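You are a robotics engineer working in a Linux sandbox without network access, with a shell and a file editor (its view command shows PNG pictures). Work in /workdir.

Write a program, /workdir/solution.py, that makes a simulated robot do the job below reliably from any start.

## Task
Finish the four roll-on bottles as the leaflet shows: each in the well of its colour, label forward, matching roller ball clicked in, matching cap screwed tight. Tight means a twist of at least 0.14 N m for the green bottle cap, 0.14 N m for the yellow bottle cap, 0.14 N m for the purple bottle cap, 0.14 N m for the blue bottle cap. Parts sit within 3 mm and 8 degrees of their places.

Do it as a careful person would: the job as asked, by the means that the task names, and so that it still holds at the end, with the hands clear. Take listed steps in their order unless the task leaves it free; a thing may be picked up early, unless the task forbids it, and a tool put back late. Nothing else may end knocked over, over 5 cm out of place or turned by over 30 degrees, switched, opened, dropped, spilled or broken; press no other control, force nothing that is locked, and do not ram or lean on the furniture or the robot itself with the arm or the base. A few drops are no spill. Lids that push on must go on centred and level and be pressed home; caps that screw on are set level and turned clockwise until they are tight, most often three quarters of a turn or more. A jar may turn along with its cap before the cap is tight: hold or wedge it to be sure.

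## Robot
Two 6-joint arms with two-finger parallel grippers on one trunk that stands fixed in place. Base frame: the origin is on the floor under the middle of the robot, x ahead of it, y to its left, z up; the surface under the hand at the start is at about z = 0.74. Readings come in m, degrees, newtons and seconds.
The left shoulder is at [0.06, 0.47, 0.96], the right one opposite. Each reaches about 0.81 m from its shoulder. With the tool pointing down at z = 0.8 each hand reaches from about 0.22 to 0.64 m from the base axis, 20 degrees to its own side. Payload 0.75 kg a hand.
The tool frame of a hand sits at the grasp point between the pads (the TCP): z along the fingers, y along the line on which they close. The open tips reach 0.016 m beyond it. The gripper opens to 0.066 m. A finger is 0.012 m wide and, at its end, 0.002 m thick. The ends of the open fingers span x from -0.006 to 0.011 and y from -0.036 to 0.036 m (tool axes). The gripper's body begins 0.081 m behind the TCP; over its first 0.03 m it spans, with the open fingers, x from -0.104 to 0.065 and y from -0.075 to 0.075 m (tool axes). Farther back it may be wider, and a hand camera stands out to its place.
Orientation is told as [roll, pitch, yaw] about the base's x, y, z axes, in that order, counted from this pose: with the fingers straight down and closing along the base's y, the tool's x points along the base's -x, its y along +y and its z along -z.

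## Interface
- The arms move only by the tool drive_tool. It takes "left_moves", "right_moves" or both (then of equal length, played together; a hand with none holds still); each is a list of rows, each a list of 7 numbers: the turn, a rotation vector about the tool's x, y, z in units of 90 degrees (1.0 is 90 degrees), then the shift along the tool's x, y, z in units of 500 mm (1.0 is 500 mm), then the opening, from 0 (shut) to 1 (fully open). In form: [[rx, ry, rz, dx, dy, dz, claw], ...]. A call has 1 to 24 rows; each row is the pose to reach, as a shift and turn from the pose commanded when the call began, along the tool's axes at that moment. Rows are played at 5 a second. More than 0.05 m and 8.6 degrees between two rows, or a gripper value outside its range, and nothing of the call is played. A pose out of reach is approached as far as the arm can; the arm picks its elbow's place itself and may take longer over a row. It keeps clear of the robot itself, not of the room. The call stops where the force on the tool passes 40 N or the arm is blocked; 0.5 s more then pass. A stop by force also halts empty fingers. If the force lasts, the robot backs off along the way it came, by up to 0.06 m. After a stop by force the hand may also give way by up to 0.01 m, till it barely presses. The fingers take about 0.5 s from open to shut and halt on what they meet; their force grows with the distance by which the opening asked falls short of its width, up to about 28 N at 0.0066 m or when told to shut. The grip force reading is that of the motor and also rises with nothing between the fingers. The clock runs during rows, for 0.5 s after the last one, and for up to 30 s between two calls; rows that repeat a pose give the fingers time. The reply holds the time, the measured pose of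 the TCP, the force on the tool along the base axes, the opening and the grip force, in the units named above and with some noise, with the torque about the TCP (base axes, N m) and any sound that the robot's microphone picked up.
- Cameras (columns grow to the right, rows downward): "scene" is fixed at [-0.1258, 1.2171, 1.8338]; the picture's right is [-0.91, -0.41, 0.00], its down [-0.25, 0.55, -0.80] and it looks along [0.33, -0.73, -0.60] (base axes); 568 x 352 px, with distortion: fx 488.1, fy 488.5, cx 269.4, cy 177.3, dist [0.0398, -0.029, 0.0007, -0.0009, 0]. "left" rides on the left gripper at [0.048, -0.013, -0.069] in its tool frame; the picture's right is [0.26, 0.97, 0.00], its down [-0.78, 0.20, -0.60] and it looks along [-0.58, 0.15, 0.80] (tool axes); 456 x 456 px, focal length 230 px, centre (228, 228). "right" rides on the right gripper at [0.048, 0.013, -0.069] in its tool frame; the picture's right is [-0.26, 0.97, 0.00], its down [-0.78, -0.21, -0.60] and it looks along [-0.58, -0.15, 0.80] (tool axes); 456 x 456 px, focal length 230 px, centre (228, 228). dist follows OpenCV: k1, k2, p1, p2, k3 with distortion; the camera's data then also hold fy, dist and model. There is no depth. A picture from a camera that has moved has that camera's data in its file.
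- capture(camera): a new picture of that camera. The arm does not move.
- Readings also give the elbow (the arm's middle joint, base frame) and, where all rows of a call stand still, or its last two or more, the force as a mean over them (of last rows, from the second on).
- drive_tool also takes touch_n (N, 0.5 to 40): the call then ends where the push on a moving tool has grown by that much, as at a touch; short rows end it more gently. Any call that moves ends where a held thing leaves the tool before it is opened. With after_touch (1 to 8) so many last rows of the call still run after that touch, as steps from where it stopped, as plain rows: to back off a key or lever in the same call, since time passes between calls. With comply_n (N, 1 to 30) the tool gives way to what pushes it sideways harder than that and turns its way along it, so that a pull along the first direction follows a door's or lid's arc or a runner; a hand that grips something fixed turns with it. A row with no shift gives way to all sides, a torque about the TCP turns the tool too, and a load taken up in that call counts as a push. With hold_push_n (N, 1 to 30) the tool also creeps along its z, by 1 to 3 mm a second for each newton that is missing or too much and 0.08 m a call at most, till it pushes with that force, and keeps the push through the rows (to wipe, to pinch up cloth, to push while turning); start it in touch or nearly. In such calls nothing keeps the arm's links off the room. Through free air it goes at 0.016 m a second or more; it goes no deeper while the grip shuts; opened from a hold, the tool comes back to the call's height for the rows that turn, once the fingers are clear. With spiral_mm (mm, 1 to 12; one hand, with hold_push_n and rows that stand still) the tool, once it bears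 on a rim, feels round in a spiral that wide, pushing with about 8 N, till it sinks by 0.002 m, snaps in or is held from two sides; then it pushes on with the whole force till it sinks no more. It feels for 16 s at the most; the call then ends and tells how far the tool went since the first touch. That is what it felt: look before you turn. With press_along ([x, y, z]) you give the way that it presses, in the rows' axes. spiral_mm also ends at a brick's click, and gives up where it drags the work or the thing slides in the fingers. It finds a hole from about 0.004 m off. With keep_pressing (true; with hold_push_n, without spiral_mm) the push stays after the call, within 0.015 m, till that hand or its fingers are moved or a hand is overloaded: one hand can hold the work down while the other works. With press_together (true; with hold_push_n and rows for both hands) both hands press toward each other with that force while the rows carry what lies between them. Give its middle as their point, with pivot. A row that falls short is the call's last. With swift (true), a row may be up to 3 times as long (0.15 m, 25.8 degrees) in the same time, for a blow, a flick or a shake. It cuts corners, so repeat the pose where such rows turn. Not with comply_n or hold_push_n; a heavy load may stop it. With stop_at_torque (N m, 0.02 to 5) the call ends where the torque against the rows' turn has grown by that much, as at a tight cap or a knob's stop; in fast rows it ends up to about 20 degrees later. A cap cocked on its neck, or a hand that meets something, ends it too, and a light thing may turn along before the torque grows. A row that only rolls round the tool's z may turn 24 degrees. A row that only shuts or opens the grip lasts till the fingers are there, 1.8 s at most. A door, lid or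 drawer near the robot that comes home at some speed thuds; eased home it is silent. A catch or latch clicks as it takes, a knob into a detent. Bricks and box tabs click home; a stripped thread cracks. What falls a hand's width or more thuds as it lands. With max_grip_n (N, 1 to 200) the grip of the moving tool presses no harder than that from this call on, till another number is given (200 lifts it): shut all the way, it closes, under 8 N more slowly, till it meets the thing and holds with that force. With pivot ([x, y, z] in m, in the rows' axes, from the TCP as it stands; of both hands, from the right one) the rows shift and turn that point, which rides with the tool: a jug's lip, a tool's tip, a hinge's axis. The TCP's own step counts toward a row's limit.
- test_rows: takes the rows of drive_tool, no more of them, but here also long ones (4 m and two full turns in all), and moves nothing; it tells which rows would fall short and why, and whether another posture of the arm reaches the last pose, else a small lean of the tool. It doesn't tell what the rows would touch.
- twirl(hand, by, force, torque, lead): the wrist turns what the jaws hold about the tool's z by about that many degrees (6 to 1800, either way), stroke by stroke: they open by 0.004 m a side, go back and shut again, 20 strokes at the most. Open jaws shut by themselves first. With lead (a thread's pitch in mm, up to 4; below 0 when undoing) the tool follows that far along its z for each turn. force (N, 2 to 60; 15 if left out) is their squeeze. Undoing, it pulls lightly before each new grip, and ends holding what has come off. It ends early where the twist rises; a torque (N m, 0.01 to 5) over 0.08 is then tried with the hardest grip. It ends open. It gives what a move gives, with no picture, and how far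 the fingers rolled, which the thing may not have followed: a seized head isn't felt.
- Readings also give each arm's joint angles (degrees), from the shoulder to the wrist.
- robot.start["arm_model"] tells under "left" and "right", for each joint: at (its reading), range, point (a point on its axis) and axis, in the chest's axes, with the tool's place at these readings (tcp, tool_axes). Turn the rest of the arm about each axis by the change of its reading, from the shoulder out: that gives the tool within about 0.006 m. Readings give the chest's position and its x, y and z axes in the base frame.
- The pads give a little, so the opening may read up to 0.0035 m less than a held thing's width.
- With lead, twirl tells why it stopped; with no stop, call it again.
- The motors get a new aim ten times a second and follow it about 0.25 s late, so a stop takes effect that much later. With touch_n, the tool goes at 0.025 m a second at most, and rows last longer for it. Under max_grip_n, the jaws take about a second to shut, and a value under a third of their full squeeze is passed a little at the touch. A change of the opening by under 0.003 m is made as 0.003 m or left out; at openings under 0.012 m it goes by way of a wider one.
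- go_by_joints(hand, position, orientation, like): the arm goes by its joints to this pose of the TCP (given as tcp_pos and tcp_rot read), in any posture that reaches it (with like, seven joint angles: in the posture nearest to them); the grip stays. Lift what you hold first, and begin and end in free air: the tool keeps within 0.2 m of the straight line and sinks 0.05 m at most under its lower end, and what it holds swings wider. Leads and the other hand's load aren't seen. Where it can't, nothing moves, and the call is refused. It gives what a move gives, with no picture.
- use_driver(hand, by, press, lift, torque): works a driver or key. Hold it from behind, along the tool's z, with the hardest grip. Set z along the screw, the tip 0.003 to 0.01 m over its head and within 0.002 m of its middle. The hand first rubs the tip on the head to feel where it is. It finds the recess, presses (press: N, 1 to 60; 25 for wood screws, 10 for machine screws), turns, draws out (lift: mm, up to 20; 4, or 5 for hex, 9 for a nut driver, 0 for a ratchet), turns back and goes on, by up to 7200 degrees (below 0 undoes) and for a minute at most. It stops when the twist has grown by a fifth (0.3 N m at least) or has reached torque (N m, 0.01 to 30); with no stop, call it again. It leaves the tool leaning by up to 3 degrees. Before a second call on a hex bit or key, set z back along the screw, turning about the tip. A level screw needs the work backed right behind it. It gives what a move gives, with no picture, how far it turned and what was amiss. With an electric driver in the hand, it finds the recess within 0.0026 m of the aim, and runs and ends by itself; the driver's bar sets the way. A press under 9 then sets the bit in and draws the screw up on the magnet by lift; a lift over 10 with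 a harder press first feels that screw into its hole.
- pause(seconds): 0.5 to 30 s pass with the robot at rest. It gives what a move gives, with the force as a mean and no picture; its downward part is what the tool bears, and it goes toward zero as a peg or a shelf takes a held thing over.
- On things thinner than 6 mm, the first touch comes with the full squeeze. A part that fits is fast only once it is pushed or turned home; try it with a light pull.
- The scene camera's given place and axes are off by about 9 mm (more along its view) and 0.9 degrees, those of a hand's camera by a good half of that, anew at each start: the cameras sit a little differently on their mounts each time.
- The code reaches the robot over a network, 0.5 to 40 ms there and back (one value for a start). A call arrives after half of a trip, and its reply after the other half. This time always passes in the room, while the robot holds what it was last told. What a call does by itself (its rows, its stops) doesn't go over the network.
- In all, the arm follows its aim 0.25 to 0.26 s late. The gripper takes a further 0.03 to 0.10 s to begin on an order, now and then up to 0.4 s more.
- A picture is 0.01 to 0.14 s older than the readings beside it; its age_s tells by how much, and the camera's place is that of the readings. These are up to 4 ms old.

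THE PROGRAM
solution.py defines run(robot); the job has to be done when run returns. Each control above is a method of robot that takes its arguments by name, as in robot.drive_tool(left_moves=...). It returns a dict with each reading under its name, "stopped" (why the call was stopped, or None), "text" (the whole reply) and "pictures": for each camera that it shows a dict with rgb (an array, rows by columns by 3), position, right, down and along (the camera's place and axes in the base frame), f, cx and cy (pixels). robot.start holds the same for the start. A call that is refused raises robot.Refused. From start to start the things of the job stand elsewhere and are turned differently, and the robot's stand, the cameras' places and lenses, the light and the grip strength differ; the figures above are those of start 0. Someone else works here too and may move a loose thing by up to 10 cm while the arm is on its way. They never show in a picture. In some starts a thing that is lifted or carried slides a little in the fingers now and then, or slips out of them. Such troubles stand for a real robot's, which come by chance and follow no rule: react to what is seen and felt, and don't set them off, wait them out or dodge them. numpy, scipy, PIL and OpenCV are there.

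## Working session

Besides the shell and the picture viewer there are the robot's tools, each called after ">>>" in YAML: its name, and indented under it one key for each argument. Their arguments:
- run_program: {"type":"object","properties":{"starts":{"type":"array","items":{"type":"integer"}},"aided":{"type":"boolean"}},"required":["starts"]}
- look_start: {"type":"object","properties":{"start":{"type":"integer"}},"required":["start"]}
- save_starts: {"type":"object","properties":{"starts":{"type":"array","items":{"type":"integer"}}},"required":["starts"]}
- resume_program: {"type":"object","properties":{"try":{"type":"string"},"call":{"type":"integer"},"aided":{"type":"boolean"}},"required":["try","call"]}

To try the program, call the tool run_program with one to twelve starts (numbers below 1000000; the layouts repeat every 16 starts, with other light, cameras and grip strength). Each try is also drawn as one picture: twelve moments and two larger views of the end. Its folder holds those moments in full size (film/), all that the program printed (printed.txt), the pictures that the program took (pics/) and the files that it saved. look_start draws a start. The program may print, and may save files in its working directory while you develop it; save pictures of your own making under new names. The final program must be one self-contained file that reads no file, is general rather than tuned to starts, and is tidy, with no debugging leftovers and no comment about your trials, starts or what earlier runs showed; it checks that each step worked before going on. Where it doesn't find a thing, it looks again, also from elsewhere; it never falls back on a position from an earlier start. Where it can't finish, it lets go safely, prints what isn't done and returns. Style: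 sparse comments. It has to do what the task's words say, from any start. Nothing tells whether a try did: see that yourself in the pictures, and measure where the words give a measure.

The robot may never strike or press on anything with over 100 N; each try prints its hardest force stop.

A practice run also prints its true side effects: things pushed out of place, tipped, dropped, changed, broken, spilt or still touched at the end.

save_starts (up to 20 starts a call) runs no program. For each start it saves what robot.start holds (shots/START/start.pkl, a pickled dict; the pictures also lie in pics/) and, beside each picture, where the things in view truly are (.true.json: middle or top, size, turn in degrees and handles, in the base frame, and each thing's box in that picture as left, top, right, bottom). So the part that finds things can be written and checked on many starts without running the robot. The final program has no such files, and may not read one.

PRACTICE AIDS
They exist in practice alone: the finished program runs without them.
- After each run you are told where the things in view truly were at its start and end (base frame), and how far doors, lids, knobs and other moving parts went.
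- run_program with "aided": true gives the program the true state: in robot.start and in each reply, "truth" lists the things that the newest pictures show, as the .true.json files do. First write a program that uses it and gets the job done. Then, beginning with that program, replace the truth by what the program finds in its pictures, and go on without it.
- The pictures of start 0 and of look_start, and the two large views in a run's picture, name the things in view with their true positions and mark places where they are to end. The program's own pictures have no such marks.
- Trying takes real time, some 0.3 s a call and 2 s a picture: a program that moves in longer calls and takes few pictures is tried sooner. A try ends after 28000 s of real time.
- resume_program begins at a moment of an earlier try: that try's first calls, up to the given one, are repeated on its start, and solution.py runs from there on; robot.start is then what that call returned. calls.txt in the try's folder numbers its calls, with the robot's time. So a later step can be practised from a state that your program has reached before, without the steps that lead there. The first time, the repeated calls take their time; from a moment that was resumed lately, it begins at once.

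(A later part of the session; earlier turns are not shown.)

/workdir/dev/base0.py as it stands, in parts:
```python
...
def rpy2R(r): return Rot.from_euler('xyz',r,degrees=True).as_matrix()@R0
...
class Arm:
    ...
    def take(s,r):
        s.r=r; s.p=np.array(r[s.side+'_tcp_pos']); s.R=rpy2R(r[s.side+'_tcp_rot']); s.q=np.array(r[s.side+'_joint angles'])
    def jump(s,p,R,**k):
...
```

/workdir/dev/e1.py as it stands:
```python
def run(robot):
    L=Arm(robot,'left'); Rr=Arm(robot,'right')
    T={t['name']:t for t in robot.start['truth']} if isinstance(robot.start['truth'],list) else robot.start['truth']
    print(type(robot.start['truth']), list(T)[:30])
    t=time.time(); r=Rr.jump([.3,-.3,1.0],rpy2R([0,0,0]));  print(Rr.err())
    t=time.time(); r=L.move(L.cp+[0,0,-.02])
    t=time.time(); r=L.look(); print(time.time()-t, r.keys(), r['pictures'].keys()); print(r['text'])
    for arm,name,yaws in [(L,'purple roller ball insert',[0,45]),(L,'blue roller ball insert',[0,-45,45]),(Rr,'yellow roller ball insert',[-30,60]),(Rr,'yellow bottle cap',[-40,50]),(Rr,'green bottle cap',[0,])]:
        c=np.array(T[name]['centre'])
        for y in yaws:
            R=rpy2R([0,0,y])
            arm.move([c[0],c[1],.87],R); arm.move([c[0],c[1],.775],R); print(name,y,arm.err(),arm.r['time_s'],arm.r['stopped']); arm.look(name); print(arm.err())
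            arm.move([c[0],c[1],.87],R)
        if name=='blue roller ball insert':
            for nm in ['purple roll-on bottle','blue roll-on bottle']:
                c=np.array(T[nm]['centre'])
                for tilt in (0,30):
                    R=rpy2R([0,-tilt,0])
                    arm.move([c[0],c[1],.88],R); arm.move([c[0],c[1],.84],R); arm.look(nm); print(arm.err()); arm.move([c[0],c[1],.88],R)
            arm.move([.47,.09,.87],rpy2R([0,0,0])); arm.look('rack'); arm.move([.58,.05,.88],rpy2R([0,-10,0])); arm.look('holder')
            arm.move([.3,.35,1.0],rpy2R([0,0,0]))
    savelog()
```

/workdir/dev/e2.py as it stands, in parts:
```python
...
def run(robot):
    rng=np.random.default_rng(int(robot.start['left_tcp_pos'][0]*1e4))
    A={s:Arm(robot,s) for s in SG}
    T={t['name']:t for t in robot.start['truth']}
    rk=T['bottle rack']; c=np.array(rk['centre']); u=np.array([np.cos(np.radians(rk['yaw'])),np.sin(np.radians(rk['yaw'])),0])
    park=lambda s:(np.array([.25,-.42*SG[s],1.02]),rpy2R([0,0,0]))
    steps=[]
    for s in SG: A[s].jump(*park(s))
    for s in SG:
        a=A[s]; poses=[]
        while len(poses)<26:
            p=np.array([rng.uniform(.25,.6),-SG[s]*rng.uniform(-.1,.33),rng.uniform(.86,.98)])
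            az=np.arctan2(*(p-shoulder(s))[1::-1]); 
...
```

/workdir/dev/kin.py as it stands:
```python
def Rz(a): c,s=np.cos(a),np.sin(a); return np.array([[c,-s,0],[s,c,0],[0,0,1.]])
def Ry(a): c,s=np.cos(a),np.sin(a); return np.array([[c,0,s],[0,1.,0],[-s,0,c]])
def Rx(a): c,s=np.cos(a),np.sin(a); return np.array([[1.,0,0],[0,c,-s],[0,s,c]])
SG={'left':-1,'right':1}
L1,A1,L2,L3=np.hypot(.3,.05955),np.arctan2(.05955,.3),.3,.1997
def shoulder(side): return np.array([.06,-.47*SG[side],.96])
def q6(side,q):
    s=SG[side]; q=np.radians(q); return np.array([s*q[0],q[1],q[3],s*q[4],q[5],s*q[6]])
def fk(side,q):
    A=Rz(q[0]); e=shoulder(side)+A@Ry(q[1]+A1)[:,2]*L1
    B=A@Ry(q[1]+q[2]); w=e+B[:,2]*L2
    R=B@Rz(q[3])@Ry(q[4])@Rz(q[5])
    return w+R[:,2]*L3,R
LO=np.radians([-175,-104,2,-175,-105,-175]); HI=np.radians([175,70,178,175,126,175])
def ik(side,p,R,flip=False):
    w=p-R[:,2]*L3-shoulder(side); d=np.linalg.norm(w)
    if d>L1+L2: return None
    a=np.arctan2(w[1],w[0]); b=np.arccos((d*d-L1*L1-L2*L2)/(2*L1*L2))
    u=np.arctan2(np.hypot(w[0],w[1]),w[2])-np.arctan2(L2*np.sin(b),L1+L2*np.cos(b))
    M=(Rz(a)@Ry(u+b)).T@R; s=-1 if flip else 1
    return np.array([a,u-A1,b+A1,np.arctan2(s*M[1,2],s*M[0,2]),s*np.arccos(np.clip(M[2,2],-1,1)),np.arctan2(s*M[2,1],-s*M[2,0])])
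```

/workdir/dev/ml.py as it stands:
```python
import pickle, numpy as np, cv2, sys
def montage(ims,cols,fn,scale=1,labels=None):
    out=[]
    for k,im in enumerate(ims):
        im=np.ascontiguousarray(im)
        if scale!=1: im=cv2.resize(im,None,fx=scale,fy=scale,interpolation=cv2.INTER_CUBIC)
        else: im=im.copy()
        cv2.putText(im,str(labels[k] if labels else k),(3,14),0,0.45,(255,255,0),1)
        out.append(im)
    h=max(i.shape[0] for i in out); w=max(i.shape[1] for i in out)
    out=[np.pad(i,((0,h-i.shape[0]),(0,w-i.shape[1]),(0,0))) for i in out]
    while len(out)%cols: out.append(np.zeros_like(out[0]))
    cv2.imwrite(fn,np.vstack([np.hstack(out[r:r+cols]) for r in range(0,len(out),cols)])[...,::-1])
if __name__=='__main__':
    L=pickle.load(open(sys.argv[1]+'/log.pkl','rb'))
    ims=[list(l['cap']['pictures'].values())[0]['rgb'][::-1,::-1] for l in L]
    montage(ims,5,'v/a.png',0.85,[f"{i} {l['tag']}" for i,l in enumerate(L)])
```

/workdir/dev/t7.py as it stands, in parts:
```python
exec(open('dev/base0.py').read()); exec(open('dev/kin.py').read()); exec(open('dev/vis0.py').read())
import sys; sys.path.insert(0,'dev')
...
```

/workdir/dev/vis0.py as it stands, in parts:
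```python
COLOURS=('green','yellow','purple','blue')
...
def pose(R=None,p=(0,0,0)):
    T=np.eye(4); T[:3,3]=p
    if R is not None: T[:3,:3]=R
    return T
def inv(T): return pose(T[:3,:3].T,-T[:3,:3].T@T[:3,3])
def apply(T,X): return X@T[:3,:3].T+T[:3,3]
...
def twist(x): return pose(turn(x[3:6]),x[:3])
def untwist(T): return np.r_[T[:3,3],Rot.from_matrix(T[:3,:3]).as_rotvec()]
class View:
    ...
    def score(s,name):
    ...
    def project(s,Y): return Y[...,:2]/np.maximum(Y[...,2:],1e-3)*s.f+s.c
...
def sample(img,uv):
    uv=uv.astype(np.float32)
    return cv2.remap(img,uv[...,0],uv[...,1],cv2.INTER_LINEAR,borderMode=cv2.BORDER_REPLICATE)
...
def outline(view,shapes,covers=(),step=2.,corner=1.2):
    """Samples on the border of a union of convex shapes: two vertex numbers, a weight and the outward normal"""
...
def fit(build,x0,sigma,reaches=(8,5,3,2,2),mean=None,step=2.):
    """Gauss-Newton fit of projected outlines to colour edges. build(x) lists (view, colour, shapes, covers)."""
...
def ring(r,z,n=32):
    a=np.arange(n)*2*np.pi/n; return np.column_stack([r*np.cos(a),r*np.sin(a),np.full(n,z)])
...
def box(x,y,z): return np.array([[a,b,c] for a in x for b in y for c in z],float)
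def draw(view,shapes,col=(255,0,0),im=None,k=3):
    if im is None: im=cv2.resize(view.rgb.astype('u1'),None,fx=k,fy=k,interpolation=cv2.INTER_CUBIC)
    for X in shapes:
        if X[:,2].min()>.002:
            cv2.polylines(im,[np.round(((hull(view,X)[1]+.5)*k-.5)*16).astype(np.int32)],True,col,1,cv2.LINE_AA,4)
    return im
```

```bash
cd /workdir; cat >> dev/vis0.py <<'E'
MOUNT={'left':pose(Rot.from_rotvec([-31.15,-23.98,72.42],degrees=True).as_matrix(),[.0478,-.0127,-.069]),'right':pose(Rot.from_rotvec([-25.7,-33.37,100.8],degrees=True).as_matrix(),[.0478,.0127,-.069])}
BLADE=np.array([[8.09,.3,15.56],[7.9,1.93,15.97],[-1.49,0,14.31],[18.69,24.43,-36.39],[-27.33,7.26,-57.08],[18,5.5,-37.8],[-1.3,1,13.8]])*1e-3
KNUCKLE=np.array([[18,5,-34],[25,5,-41],[25,26,-41],[19,26,-35],[20,6,-62],[20,27,-62],[-27,7,-53],[-27,7,-62],[-27,26,-62],[25,6,-52],[25,27,-52]])*1e-3
def jaw(S,w,sg): return (S+[0,w/2,0])*[1,sg,1]
def finger_covers(M,w): return [apply(inv(M),jaw(S,w,sg)) for S in(BLADE,KNUCKLE) for sg in(-1,1)]
def finger_parts(items,M):
    return [(v,'dark',[apply(inv(M),jaw(BLADE,w,sg))],[apply(inv(M),jaw(KNUCKLE,w,sg))]) for v,w in items for sg in(-1,1)]
def calibrate_mount(items,M):
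    g=np.arange(-18,18.1,1.5)*1e-3; G=np.stack(np.meshgrid(g,g,g),-1).reshape(-1,3); tot=0
    for v,_,sh,cov in finger_parts(items,M):
        o=outline(v,sh,cov,7); V=np.vstack(sh); X=V[o[0]]*(1-o[2])+V[o[1]]*o[2]
        uv=v.project(X[None]-G[:,None]); m=cv2.GaussianBlur(v.score('dark'),(0,0),1.5)
        tot=tot+np.clip(sample(m,uv-2.5*o[3])-sample(m,uv+2.5*o[3]),-.1,.4).sum(1)
    x,info=fit(lambda x:finger_parts(items,M@twist(x)),np.r_[G[np.argmax(tot)],0,0,0],[.005]*3+[.005]*3,(6,4,3,2,2),np.zeros(6),3.)
    return M@twist(x),info
E
cat > dev/t8.py <<'E'
exec(open('dev/base0.py').read()); exec(open('dev/kin.py').read()); exec(open('dev/vis0.py').read())
import sys; sys.path.insert(0,'dev')
from ml import montage
np.set_printoptions(precision=2,suppress=True,linewidth=200)
# shape: pitch, patch half width, y0, y1, z, wrap half, z0, z1, corner radius
S0=np.array([56,15.3,-35,-16.6,32.2,15.1,3,52,1.5])*1e-3; SS=np.array([.5,1,1,1,.3,.5,3,3,1])*1e-3
def scene(v,Tcw,obj,S,cov):
    out=[]; B=[]
    for k in range(4):
        T=Tcw@pose(Rz(obj[k+1][2]),[*obj[k+1][:2],.74]); h,r=S[5],S[8]
        B.append((T,apply(T,box([-h,h],[-h,h],[0,.057])),apply(T,ring(.009,.074,8))))
    T=Tcw@pose(Rz(obj[0][2]),[*obj[0][:2],.74]); rack=apply(T,box([-.118,.118],[-.038,.038],[0,.032])); rd=np.linalg.norm(T[:3,3])
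    for k,c in enumerate(COLOURS):
        x=(k-1.5)*S[0]
        out.append((v,c,[apply(T,box([x-S[1],x+S[1]],S[2:4],[S[4]]))],cov+[np.vstack(b[1:]) for b in B if np.linalg.norm(b[0][:3,3])<rd+.03]))
        Tb=B[k][0]; eye=inv(Tb)[:3,3]; h,r=S[5],S[8]; sh=[]
        for j in range(4):
            Q=Rz(j*np.pi/2)
            if (Q.T@eye)[0]>h+.01: sh.append(apply(Tb,np.array([[a,b,z] for a,b in((h-r,-h),(h,-h+r),(h,h-r),(h-r,h)) for z in S[6:8]])@Q.T))
        d=np.linalg.norm(Tb[:3,3])
        out.append((v,c,sh,cov+[np.vstack(b[1:]) for b in B if np.linalg.norm(b[0][:3,3])<d-1e-3]+([rack] if rd<d+.03 else [])))
    return out
def coarse(v,Tcw,obj,cov):
    tot=0; g=np.radians(np.arange(-8,8.1,.5)); G=np.stack(np.meshgrid(g,g,np.radians([-4,-2,0,2,4])),-1).reshape(-1,3); Rs=Rot.from_rotvec(G).as_matrix()
    for _,c,sh,cv in scene(v,Tcw,obj,S0,cov):
        if not sh: continue
        o=outline(v,sh,cv,6)
        if not len(o[0]): continue
        V=np.vstack(sh); X=V[o[0]]*(1-o[2])+V[o[1]]*o[2]; uv=v.project(np.einsum('gij,nj->gni',Rs,X)); m=cv2.GaussianBlur(v.score(c),(0,0),2)
        tot=tot+(sample(m,uv-2.5*o[3])-sample(m,uv+2.5*o[3])).sum(1)
    return np.r_[0,0,0,G[np.argmax(tot)]]
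D=[]; S=S0.copy(); OBJ={}; MT={}
for st in(0,2,9):
    L=pickle.load(open(f'runs/005_start{st}/log.pkl','rb')); T={}
    for l in L: T.update({t['name']:t for t in l['cap']['truth']})
    OBJ[st]=np.array([[*T[n]['centre'][:2],np.radians(T[n]['yaw'])] for n in ['bottle rack']+[c+' roll-on bottle' for c in COLOURS]])
    for s in SG:
        Ls=[l for l in L if l['side']==s]; V=[View(l['cap']['pictures'][s]) for l in Ls]
        nom=[untwist(inv(MOUNT[s])@inv(pose(rpy2R(l['r'][s+'_tcp_rot']),l['r'][s+'_tcp_pos']))@v.told) for l,v in zip(Ls,V)]
        nom=MOUNT[s]@twist(np.median(nom,0))
        M,info=calibrate_mount([(v,.066) for v in V[::6]],MOUNT[s]); MT[st,s]=M; print(st,s,untwist(inv(MOUNT[s])@M)*1e3,info['good'])
        for l,v in zip(Ls,V):
            tool=v.told@inv(nom); Tcw=inv(tool@M); cov=finger_covers(M,.066)
            D.append(dict(st=st,s=s,v=v,tool=tool,Tcw=Tcw,cov=cov,x=coarse(v,Tcw,OBJ[st],cov),l=l))
O0={k:v.copy() for k,v in OBJ.items()}; sig=np.r_[[.015]*3,[.08]*3]; sts=list(OBJ)
for rep in range(4):
    n=9+15*3; pw=np.r_[SS,np.tile([.0003,.0003,.005],15)]**-2.; H=np.diag(pw); g=np.r_[S0-S,np.concatenate([(O0[k]-OBJ[k]).ravel() for k in sts])]*pw
    for d in D:
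        v=d['v']; ob=OBJ[d['st']]
        d['x'],d['info']=fit(lambda x:scene(v,twist(x)@d['Tcw'],ob,S,d['cov']),d['x'],sig,(8,6,4,3,2) if rep==0 else (3,2),np.zeros(6))
        if d['info']['good']<.45 or d['info']['seen']<200: continue
        y,i2=fit(lambda x:scene(v,twist(x[:6])@d['Tcw'],x[15:].reshape(5,3),x[6:15],d['cov']),np.r_[d['x'],S,ob.ravel()],np.r_[sig,[1e-7]*24],(3,),np.r_[np.zeros(6),S,ob.ravel()])
        J,w,e=i2['J'],i2['w'],i2['e']; A=J[:,:6]; B=J[:,6:]; Haa=A.T@(A*w[:,None])+np.diag(sig**-2); Hab=A.T@(B*w[:,None])
        ix=np.r_[0:9,9+15*sts.index(d['st'])+np.arange(15)]
        H[np.ix_(ix,ix)]+=B.T@(B*w[:,None])-Hab.T@np.linalg.solve(Haa,Hab); g[ix]+=B.T@(w*e)
    dx=np.linalg.solve(H,g); S=S+dx[:9]
    for i,k in enumerate(sts): OBJ[k]=OBJ[k]+dx[9+15*i:24+15*i].reshape(5,3)
    print(S*1e3,np.mean([d['info']['good'] for d in D]),np.mean([d['info']['rms'] for d in D]))
print([(OBJ[k]-O0[k])*[1e3,1e3,57] for k in sts][0])
out=[dict(st=d['st'],s=d['s'],tool=d['tool'],cam=inv(twist(d['x'])@d['Tcw']),M=MT[d['st'],d['s']],cov=d['info']['cov'],good=d['info']['good'],seen=d['info']['seen'],tag=d['l']['tag'],cp=d['l']['cp'],cR=d['l']['cR'],r={k:v for k,v in d['l']['r'].items() if k not in('truth','pictures')}) for d in D]
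pickle.dump(out,open('dev/cams.pkl','wb'))
ims=[]
for d in D[3::32]:
    P=scene(d['v'],twist(d['x'])@d['Tcw'],OBJ[d['st']],S,d['cov']); im=draw(d['v'],sum([p[2] for p in P],[]),k=1.4); draw(d['v'],d['cov'],(0,255,255),im,k=1.4); ims.append(im)
montage(ims,3,'v/a.png')
E
time python3 dev/t8.py
```

```text
0 left [-1.77 -6.79 -7.05  0.74  3.77 -6.27] 0.7677567
0 right [-2.36 -0.43  1.47  2.95 -5.12 -5.29] 0.85717213
2 left [-4.34 -2.07 -1.04 -4.59 -9.69 -2.7 ] 0.8462764
2 right [ 0.82 -3.3   5.8  -1.77  1.07 -0.28] 0.8228121
9 left [ 0.35 -0.39 10.84 -6.85  2.27  3.08] 0.75286984
9 right [  2.23   1.6    0.65 -10.13 -12.38   5.23] 0.7981416
[ 55.43  15.33 -33.98 -16.05  32.12  14.94   3.98  51.79   0.92] 0.73880416 0.3745012326388273
[ 55.16  15.3  -33.51 -15.8   32.15  14.87   4.87  51.64   0.61] 0.813639 0.33827062129991
[ 55.06  15.28 -33.34 -15.71  32.16  14.83   5.28  51.56   0.45] 0.8683651 0.3050602232988911
[ 55.03  15.27 -33.29 -15.67  32.17  14.81   5.39  51.53   0.37] 0.8735836 0.2806737463739957
[[-0.02 -0.21 -0.01]
 [-0.27 -0.   -0.03]
 [ 0.26 -0.11 -0.  ]
 [ 0.07  0.1   0.03]
 [ 0.04  0.21 -0.  ]]
real	1m35.137s
user	1m32.451s
sys	0m3.857s
```

View /workdir/v/a.png

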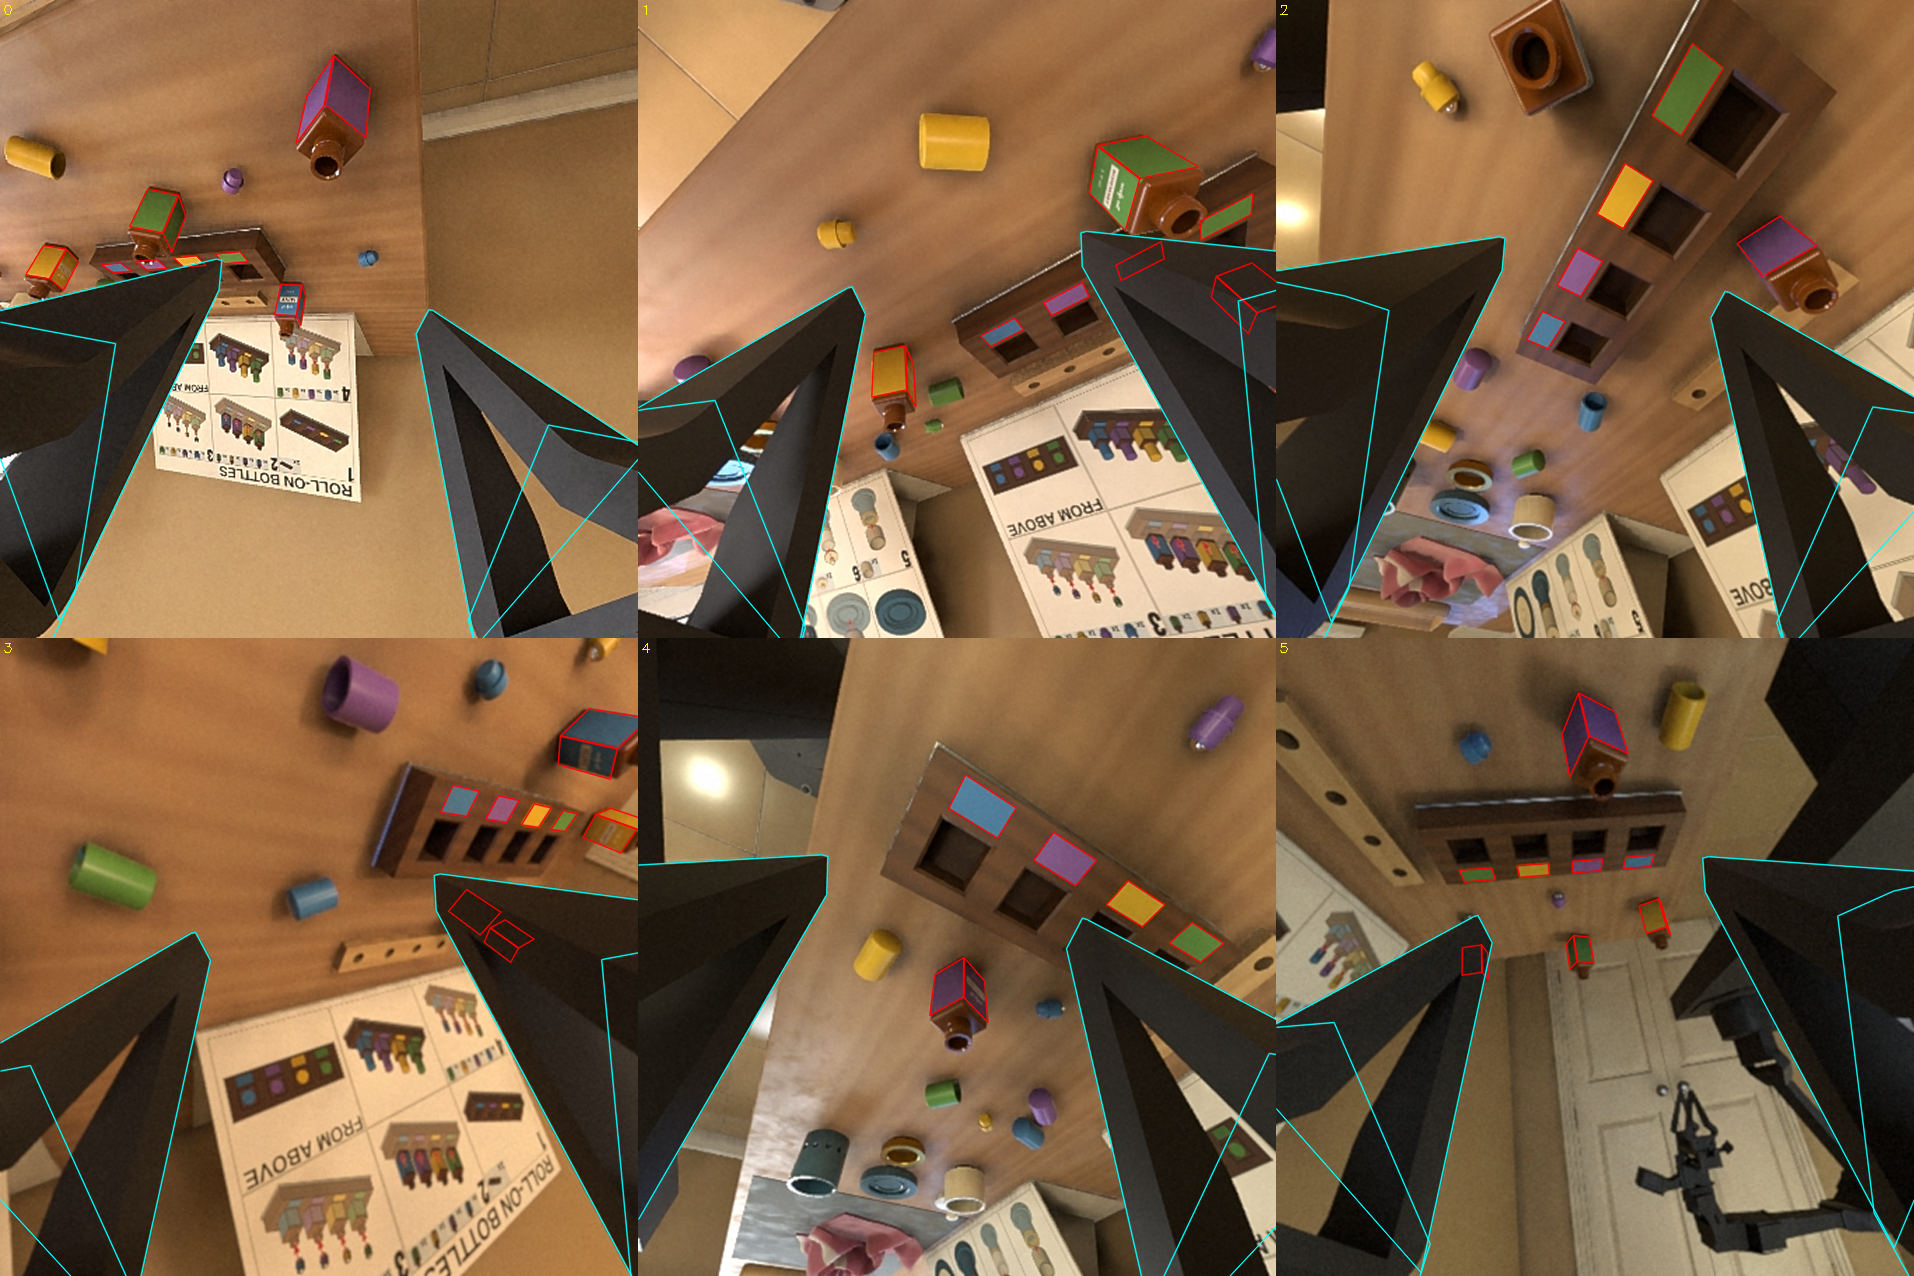

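```bash
cd /workdir; cat > dev/t9.py <<'E'
exec(open('dev/base0.py').read()); exec(open('dev/kin.py').read()); exec(open('dev/vis0.py').read())
np.set_printoptions(precision=2,suppress=True,linewidth=220,sign=' ',floatmode='fixed')
D=pickle.load(open('dev/cams.pkl','rb'))
for d in D:
    if (d['st'],d['s']) not in((0,'left'),(9,'right')) or d['good']<.7: continue
    T=d['cam']@inv(d['M']); s=d['s']; q=ik(s,d['tool'][:3,3],d['tool'][:3,:3]); q2=ik(s,T[:3,3],T[:3,:3])
    print(d['st'],d['tag'],np.degrees(q).round().astype(int),(T[:3,3]-d['tool'][:3,3])*1e3,np.degrees(untwist(inv(d['tool'])@T)[3:]),np.degrees(q2-q),'%.1f'%(1e3*np.sqrt(np.trace(d['cov'][:3,:3]))))
E
python3 dev/t9.py
```

```text
0 rack [-43   0 110   3  56 -11] [ 1.94 -1.48  0.24] [-0.81 -0.04 -0.35] [-0.43  0.48 -0.62  1.08  0.28 -1.35] 1.2
0 rack [-42  -4 124   6  47 -20] [ 1.66 -1.90 -0.76] [-0.55 -0.37 -0.06] [-0.48  0.44 -0.27  1.04 -0.28 -1.25] 1.0
0 rack [-41 -18 140   3  30  -5] [ 1.48 -3.50  0.90] [-0.37  0.17  0.13] [-0.75  0.67 -0.84  1.37  0.41 -1.71] 0.9
0 rack [-38 -26 146   6  32 -12] [ 1.64 -2.63  1.23] [-0.39 -0.01  0.10] [-0.75  0.54 -0.65  1.38  0.25 -1.72] 1.0
0 rack [-47 -15 132  27  43 -24] [ 2.63 -3.28  1.95] [-0.48 -0.39 -0.17] [-0.45  0.54 -0.71  0.97  0.19 -1.22] 1.3
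0 rack [-46   7 101  -9  61 -28] [ 1.23 -2.09 -0.46] [-0.74 -0.22 -0.47] [-0.47  0.54 -0.73  0.97  0.29 -1.42] 1.0
0 rack [-59  25  82  11  63 -45] [ 1.57 -3.43  0.87] [-0.35 -0.47 -0.55] [-0.29  0.61 -1.09  0.66  0.44 -1.04] 1.2
0 rack [-58  24  77  10  70 -42] [ 1.69 -2.69  0.62] [-0.49 -0.64 -0.68] [-0.32  0.52 -0.85  0.88  0.24 -1.25] 1.3
0 rack [-65  36  64  13  73 -58] [ 1.00 -3.30  1.39] [-0.12 -0.68 -0.74] [-0.28  0.55 -1.12  0.67  0.37 -1.09] 1.5
0 rack [-52  41  54   0  86 -58] [ 0.46 -2.02 -0.93] [-0.36 -1.01 -0.98] [-0.48  0.33 -0.41  1.04 -0.13 -1.53] 0.7
0 rack [-57  53  37  10  80 -44] [ 0.19 -2.57  0.12] [-0.44 -0.76 -1.02] [-0.41  0.66 -1.17  0.91  0.35 -1.47] 0.6
0 rack [-55  59  30   0  92 -12] [-0.46 -1.22 -1.18] [-1.01 -0.51 -1.14] [-0.48 -0.16  0.54  1.09 -0.66 -1.58] 0.7
0 rack [-36  40  57   0  86   3] [ 1.39 -1.81 -0.81] [-1.38  0.54 -1.11] [-0.59  1.06 -1.73  1.37  1.17 -1.77] 1.2
0 step [-34  39  59   1  87   4] [ 0.85 -1.37 -0.92] [-1.43  0.39 -1.09] [-0.61  0.68 -1.00  1.40  0.65 -1.76] 1.2
0 step [-35  39  58   0  86   3] [ 1.17 -1.68 -0.92] [-1.42  0.43 -1.08] [-0.61  0.88 -1.38  1.41  0.89 -1.78] 1.2
0 step [-37  38  56  -1  84   1] [ 1.08 -1.53 -0.87] [-1.30  0.32 -1.07] [-0.55  0.79 -1.25  1.33  0.77 -1.75] 1.4
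0 rack [-33  36  56   0  90  18] [ 1.61 -1.15 -0.95] [-1.23  0.75 -1.16] [-0.54  0.87 -1.33  1.38  0.82 -1.67] 2.1
0 rack [-37  44  50   0  88  22] [ 1.46 -1.56 -1.28] [-1.08  0.97 -1.08] [-0.53  1.22 -1.98  1.34  1.28 -1.64] 1.4
0 rack [-29  49  29   0 103  18] [-0.61 -1.61 -0.65] [-1.62  0.53 -1.54] [-0.78  0.16 -0.17  1.73  0.06 -1.93] 1.8
0 rack [-40  52  29   0  99  41] [ 1.83 -1.26 -1.17] [-0.53  1.06 -1.44] [-0.36  2.44 -4.48  1.11  2.50 -1.57] 1.4
0 rack [-24  40  54 -11  77  46] [-1.49 -1.38 -2.18] [-1.37  0.89 -0.62] [-0.79 -0.47  1.12  1.73 -1.11 -1.69] 1.2
0 rack [-36  25  82  -7  61  26] [ 0.17 -2.46 -1.85] [-1.13  0.68 -0.52] [-0.78  0.49 -0.55  1.68  0.11 -2.10] 1.1
0 rack [-52  19 103  26  37  16] [ 0.91 -4.99  0.33] [-0.66  0.04 -0.12] [-0.59  0.63 -0.87  1.22  0.30 -1.55] 0.5
0 rack [-24  13 114 -35  59 109] [-1.30 -0.98 -3.69] [ 0.59  1.32 -0.29] [-0.84  0.40 -0.25  1.45 -0.35 -1.70] 1.8
0 rack [-26   8 125 -63  45 110] [-2.88 -2.98 -3.03] [ 0.87  0.99 -0.13] [-0.86  0.49 -0.53  1.45 -0.04 -1.81] 1.0
0 rack [ -3  -1 143 -60  54 130] [-3.21 -1.47 -3.23] [ 1.16  1.14 -0.12] [-1.00  0.30 -0.22  1.40 -0.38 -1.61] 0.6
0 rack [-52  34  68   0  79 -81] [ 0.40 -1.84 -0.87] [ 0.21 -1.03 -0.78] [-0.48  0.14 -0.07  1.00 -0.43 -1.45] 0.7
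0 rack [-80  25  93  51  56 -94] [-0.63 -6.66  3.47] [ 0.74 -0.81 -0.75] [-0.34  0.41 -1.03  0.69 -0.05 -0.98] 1.0
0 step [-79  25  94  53  58 -93] [-0.28 -6.85  3.91] [ 0.78 -0.80 -0.73] [-0.29  0.33 -1.04  0.60 -0.10 -0.78] 0.9
0 step [-80  25  94  52  56 -94] [-0.69 -6.95  3.61] [ 0.73 -0.83 -0.73] [-0.36  0.43 -1.09  0.68 -0.00 -0.93] 1.0
0 step [-81  24  92  50  55 -96] [-0.59 -6.75  3.78] [ 0.75 -0.77 -0.75] [-0.31  0.46 -1.14  0.65 -0.01 -0.92] 1.1
9 rack [ 55  11  95   7  62 -27] [-0.56  1.62  0.11] [-0.45 -0.53  0.50] [-0.11  0.02  0.04  0.76 -0.31  0.02] 1.4
9 rack [ 37  16  89  10  65 -43] [ 0.84  1.36  1.04] [-0.42 -0.63  0.45] [-0.25  0.12 -0.27  0.84  0.01 -0.13] 1.8
9 rack [ 49  27  72   0  81 -77] [-0.14  1.29 -0.88] [ 0.22 -0.97  0.18] [-0.26 -0.10  0.34  0.91 -0.67 -0.23] 1.3
9 rack [ 30  18  91  31  68 -85] [ 1.53  2.13  2.20] [ 0.28 -0.52  0.39] [-0.02  0.09 -0.42  0.46 -0.04  0.35] 1.5
9 rack [ 17  29  81  31  63 -81] [ 2.98 -0.26  1.62] [ 0.19 -0.73  0.56] [-0.35  0.22 -0.46  0.74  0.07  0.03] 1.6
9 rack [  25   27  104   56   57 -114] [ 2.59  0.54  1.28] [ 0.87 -0.30  0.47] [-0.11 -0.16  0.14  0.70 -0.59  0.02] 0.6
9 rack [  33   13  122   67   39 -108] [ 2.58 -0.70  0.82] [ 0.82 -0.12  0.74] [-0.11 -0.19  0.14  0.50 -0.65  0.30] 0.7
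9 rack [  18    5  136   80   32 -116] [ 2.03 -2.15 -0.28] [ 0.83 -0.06  0.79] [-0.17 -0.07  0.22  0.95 -0.63 -0.22] 1.2
9 rack [   7   30  110   82   56 -132] [ 3.57 -1.67  0.57] [ 0.96 -0.05  0.50] [-0.16 -0.05 -0.04  0.65 -0.57  0.12] 0.8
9 rack [  16   28   98   53   59 -146] [ 3.65  0.26  1.72] [ 0.90  0.20  0.48] [-0.14 -0.02 -0.17  0.60 -0.46  0.20] 1.2
9 rack [   8    6  129   49   67 -144] [ 2.03  1.22  0.20] [ 1.16  0.06  0.33] [-0.06 -0.20  0.36  1.00 -0.80 -0.23] 1.6
9 rack [  31   -6  118   15   64 -113] [ 0.35  2.08  1.35] [ 0.63 -0.30  0.46] [ 0.00 -0.13 -0.02  0.56 -0.32  0.26] 2.2
9 rack [ 22  -5 127  31  38 -61] [ 1.73 -1.78 -0.07] [ 0.00 -0.81  0.83] [-0.77 -0.00  0.34  1.69 -0.34 -1.29] 2.4
9 step [ 23  -3 129  32  39 -59] [ 2.94 -2.57  0.55] [-0.55 -0.58  1.08] [-1.21  0.31 -0.24  1.56  0.66 -1.22] 3.3
9 step [ 22  -4 128  31  38 -61] [ 2.45 -2.01 -0.01] [-0.33 -0.62  1.03] [-0.96  0.26 -0.06  1.59  0.23 -1.13] 3.4
9 step [ 21  -5 127  30  37 -62] [ 2.57 -0.85 -1.35] [-0.20 -0.59  1.12] [-0.68  0.48 -0.02  1.67 -0.20 -0.94] 2.0
9 rack [ 25 -16 129  22  44 -45] [-0.10  0.03  1.32] [ 0.12 -0.71  0.61] [-0.16 -0.42  0.36  0.67 -0.47  0.00] 2.3
9 rack [ 64  13  95 -22  49  -5] [-0.03  0.47 -0.44] [-0.71 -0.12  0.58] [-0.30  0.07 -0.17  1.13 -0.07 -0.45] 1.2
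9 rack [ 60  13 100  -6  54  21] [-1.18  1.32 -0.22] [-0.66  0.09  0.57] [-0.08  0.03 -0.02  0.83 -0.17  0.00] 1.1
9 rack [ 56  28  71   4  67  36] [-1.05  1.88  0.22] [-0.72  0.25  0.44] [-0.07  0.04 -0.05  0.81 -0.21  0.06] 0.8
9 rack [ 56  38  54   0  88  47] [-1.35  2.14 -0.06] [-0.68  0.60  0.13] [-0.09  0.21 -0.35  0.90  0.06  0.01] 1.2
9 rack [ 69  11  98 -15  69  79] [-1.05  0.05 -1.82] [-0.71  1.08  0.22] [-0.46 -0.25  0.52  1.26 -0.86 -0.61] 3.8
9 rack [ 73  24  89 -25  47 103] [-0.33  0.58 -1.91] [-0.30  0.83  0.65] [-0.29 -0.01  0.30  1.01 -0.86 -0.21] 1.0
9 rack [ 80  21 113 -67  37 130] [ 0.04 -1.37 -2.67] [ 0.16  0.87  0.71] [-0.37 -0.01  0.17  0.98 -0.74 -0.25] 0.5
9 rack [ 48  -8 133  -5  27   9] [-0.48  0.37  0.09] [-0.27 -0.23  0.85] [-0.06 -0.11  0.19  0.58 -0.35  0.28] 1.3
9 rack [68 37 62  0 82 -2] [-0.50  0.74 -0.91] [-1.05 -0.33  0.19] [-0.32 -0.09  0.34  1.06 -0.54 -0.28] 0.9
9 rack [59 39 48  0 94 -2] [-0.13  0.77  0.03] [-1.13 -0.20 -0.02] [-0.37  0.00 -0.01  1.14 -0.16 -0.31] 1.4
9 rack [41 43 50  0 88 -9] [-0.29  0.85 -1.60] [-1.16 -0.51  0.10] [-0.36 -0.20  0.68  1.22 -0.79 -0.31] 1.0
9 rack [ 35  63  28  29  83 -78] [ 1.42  1.87  1.01] [ 0.27 -0.93  0.17] [-0.17  0.40 -0.68  0.85 -0.14  0.06] 0.7
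9 step [ 36  64  30  30  84 -77] [ 1.76  1.72  1.42] [ 0.24 -0.81  0.10] [-0.17  0.52 -1.06  0.72  0.13  0.15] 0.7
9 step [ 35  64  29  29  83 -78] [ 1.52  1.43  0.30] [ 0.14 -0.98  0.33] [-0.23  0.55 -0.83  0.93  0.01  0.15] 0.9
9 step [ 34  64  25  28  83 -79] [ 1.43  1.85  0.71] [ 0.27 -0.96  0.20] [-0.18  0.56 -0.93  0.90 -0.03  0.10] 0.9
```

```bash
cd /workdir; ls -la . dev runs; cat dev/base0.py dev/kin.py
```

```text
.:
total 36
drwxr-xr-x  8 agent agent 4096 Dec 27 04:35 .
drwxr-xr-x 22 root  root  4096 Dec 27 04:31 ..
drwxr-xr-x  2 agent agent 4096 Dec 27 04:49 dev
drwxr-xr-x  2 agent agent 4096 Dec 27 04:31 pics
drwxr-xr-x 10 agent agent 4096 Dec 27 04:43 runs
drwxr-xr-x 18 agent agent 4096 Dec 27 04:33 shots
-rw-r--r--  1 agent agent 4095 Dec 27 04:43 solution.py
drwxr-xr-x  3 agent agent 4096 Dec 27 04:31 start0
drwxr-xr-x  2 agent agent 4096 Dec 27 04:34 v

dev:
total 628
drwxr-xr-x 2 agent agent   4096 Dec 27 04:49 .
drwxr-xr-x 8 agent agent   4096 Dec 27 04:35 ..
-rw-r--r-- 1 agent agent   2217 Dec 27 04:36 base0.py
-rw-r--r-- 1 agent agent 544396 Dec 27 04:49 cams.pkl
-rw-r--r-- 1 agent agent   1529 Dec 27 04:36 e1.py
-rw-r--r-- 1 agent agent   2212 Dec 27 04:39 e2.py
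-rw-r--r-- 1 agent agent    687 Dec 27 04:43 e3.py
-rw-r--r-- 1 agent agent   1191 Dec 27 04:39 kin.py
-rw-r--r-- 1 agent agent    923 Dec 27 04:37 ml.py
-rw-r--r-- 1 agent agent    795 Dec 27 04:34 mont.py
-rw-r--r-- 1 agent agent    438 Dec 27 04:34 mont2.py
-rw-r--r-- 1 agent agent    642 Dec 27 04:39 t1.py
-rw-r--r-- 1 agent agent    525 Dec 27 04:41 t2.py
-rw-r--r-- 1 agent agent    699 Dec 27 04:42 t3.py
-rw-r--r-- 1 agent agent    644 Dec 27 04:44 t4.py
-rw-r--r-- 1 agent agent   1976 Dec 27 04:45 t5.py
-rw-r--r-- 1 agent agent    484 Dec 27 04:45 t6.py
-rw-r--r-- 1 agent agent   3390 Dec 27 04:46 t7.py
-rw-r--r-- 1 agent agent   4699 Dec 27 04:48 t8.py
-rw-r--r-- 1 agent agent    628 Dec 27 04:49 t9.py
-rw-r--r-- 1 agent agent    429 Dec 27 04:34 truth.py
-rw-r--r-- 1 agent agent   8143 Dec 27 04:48 vis0.py
-rw-r--r-- 1 agent agent    745 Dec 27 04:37 z.py

runs:
total 40
drwxr-xr-x 10 agent agent 4096 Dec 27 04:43 .
drwxr-xr-x  8 agent agent 4096 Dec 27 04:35 ..
drwxr-xr-x  3 agent agent 4096 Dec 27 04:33 002_start1
drwxr-xr-x  4 agent agent 4096 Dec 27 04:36 003_start0
drwxr-xr-x  4 agent agent 4096 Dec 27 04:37 004_start0
drwxr-xr-x  4 agent agent 4096 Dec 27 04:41 005_start0
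drwxr-xr-x  4 agent agent 4096 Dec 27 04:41 005_start2
drwxr-xr-x  4 agent agent 4096 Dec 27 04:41 005_start9
drwxr-xr-x  4 agent agent 4096 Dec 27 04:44 006_start17
drwxr-xr-x  4 agent agent 4096 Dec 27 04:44 006_start20
import numpy as np, cv2, time, pickle
from scipy.spatial.transform import Rotation as Rot
R0=np.diag([-1.,1,-1])
def rpy2R(r): return Rot.from_euler('xyz',r,degrees=True).as_matrix()@R0
def R2rpy(R): return Rot.from_matrix(R@R0).as_euler('xyz',degrees=True)
LOG=[]
class Arm:
    def __init__(s,robot,side):
        s.robot,s.side=robot,side
        s.take(robot.start); s.cp=s.p.copy(); s.cR=s.R.copy(); s.g=1.
    def take(s,r):
        s.r=r; s.p=np.array(r[s.side+'_tcp_pos']); s.R=rpy2R(r[s.side+'_tcp_rot']); s.q=np.array(r[s.side+'_joint angles'])
    def jump(s,p,R,**k):
        r=s.robot.go_by_joints(hand=s.side,position=[float(x) for x in p],orientation=[float(x) for x in R2rpy(R)],**k)
        s.take(r); s.cp=np.array(p,float); s.cR=R; return r
    def move(s,p=None,R=None,g=None,step=0.045,hold=0,**k):
        p=s.cp if p is None else np.array(p,float); R=s.cR if R is None else R
        if g is not None: s.g=g
        while True:
            d=s.cR.T@(p-s.cp); w=Rot.from_matrix(s.cR.T@R).as_rotvec()
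            n=int(max(1,np.ceil(np.linalg.norm(d)/step),np.ceil(np.degrees(np.linalg.norm(w))/8)))
            m=min(n,24-hold)
            rows=[[*map(float,w*i/n/(np.pi/2)),*map(float,d*i/n/.5),float(s.g)] for i in range(1,m+1)]
            rows+=[rows[-1]]*hold
            r=s.robot.drive_tool(**{s.side+'_moves':rows},**k); s.take(r)
            s.cp=s.cp+s.cR@d*m/n; s.cR=s.cR@Rot.from_rotvec(w*m/n).as_matrix()
            if m==n or r['stopped']: return r
    def look(s,tag='',cam=None):
        r=s.robot.capture(camera=cam or s.side)
        LOG.append(dict(tag=tag,side=s.side,cp=s.cp.copy(),cR=s.cR.copy(),r=dict(s.r),cap=dict(r)))
        return r
    def err(s): return np.round((s.p-s.cp)*1000,1), np.round(Rot.from_matrix(s.R@s.cR.T).as_rotvec(degrees=True),1)
def savelog(): pickle.dump(LOG,open('log.pkl','wb'))
def aim(target,dist,yaw,tilt,side):
    """pose so that the camera looks at target from dist; tilt: pitch of the tool"""
    R=rpy2R([0,-tilt,yaw]); sg=-1 if side=='left' else 1
    c=np.array([.048,.013*sg,-.069]); al=np.array([-.58,-.15*sg,.8])
    dn=np.array([-.78,-.2*sg,-.6])
    v=al-0.35*dn; v/=np.linalg.norm(v)
    return np.array(target)-R@(c+v*dist),R
def Rz(a): c,s=np.cos(a),np.sin(a); return np.array([[c,-s,0],[s,c,0],[0,0,1.]])
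def Ry(a): c,s=np.cos(a),np.sin(a); return np.array([[c,0,s],[0,1.,0],[-s,0,c]])
def Rx(a): c,s=np.cos(a),np.sin(a); return np.array([[1.,0,0],[0,c,-s],[0,s,c]])
SG={'left':-1,'right':1}
L1,A1,L2,L3=np.hypot(.3,.05955),np.arctan2(.05955,.3),.3,.1997
def shoulder(side): return np.array([.06,-.47*SG[side],.96])
def q6(side,q):
    s=SG[side]; q=np.radians(q); return np.array([s*q[0],q[1],q[3],s*q[4],q[5],s*q[6]])
def fk(side,q):
    A=Rz(q[0]); e=shoulder(side)+A@Ry(q[1]+A1)[:,2]*L1
    B=A@Ry(q[1]+q[2]); w=e+B[:,2]*L2
    R=B@Rz(q[3])@Ry(q[4])@Rz(q[5])
    return w+R[:,2]*L3,R
LO=np.radians([-175,-104,2,-175,-105,-175]); HI=np.radians([175,70,178,175,126,175])
def ik(side,p,R,flip=False):
    w=p-R[:,2]*L3-shoulder(side); d=np.linalg.norm(w)
    if d>L1+L2: return None
    a=np.arctan2(w[1],w[0]); b=np.arccos((d*d-L1*L1-L2*L2)/(2*L1*L2))
    u=np.arctan2(np.hypot(w[0],w[1]),w[2])-np.arctan2(L2*np.sin(b),L1+L2*np.cos(b))
    M=(Rz(a)@Ry(u+b)).T@R; s=-1 if flip else 1
    return np.array([a,u-A1,b+A1,np.arctan2(s*M[1,2],s*M[0,2]),s*np.arccos(np.clip(M[2,2],-1,1)),np.arctan2(s*M[2,1],-s*M[2,0])])
```

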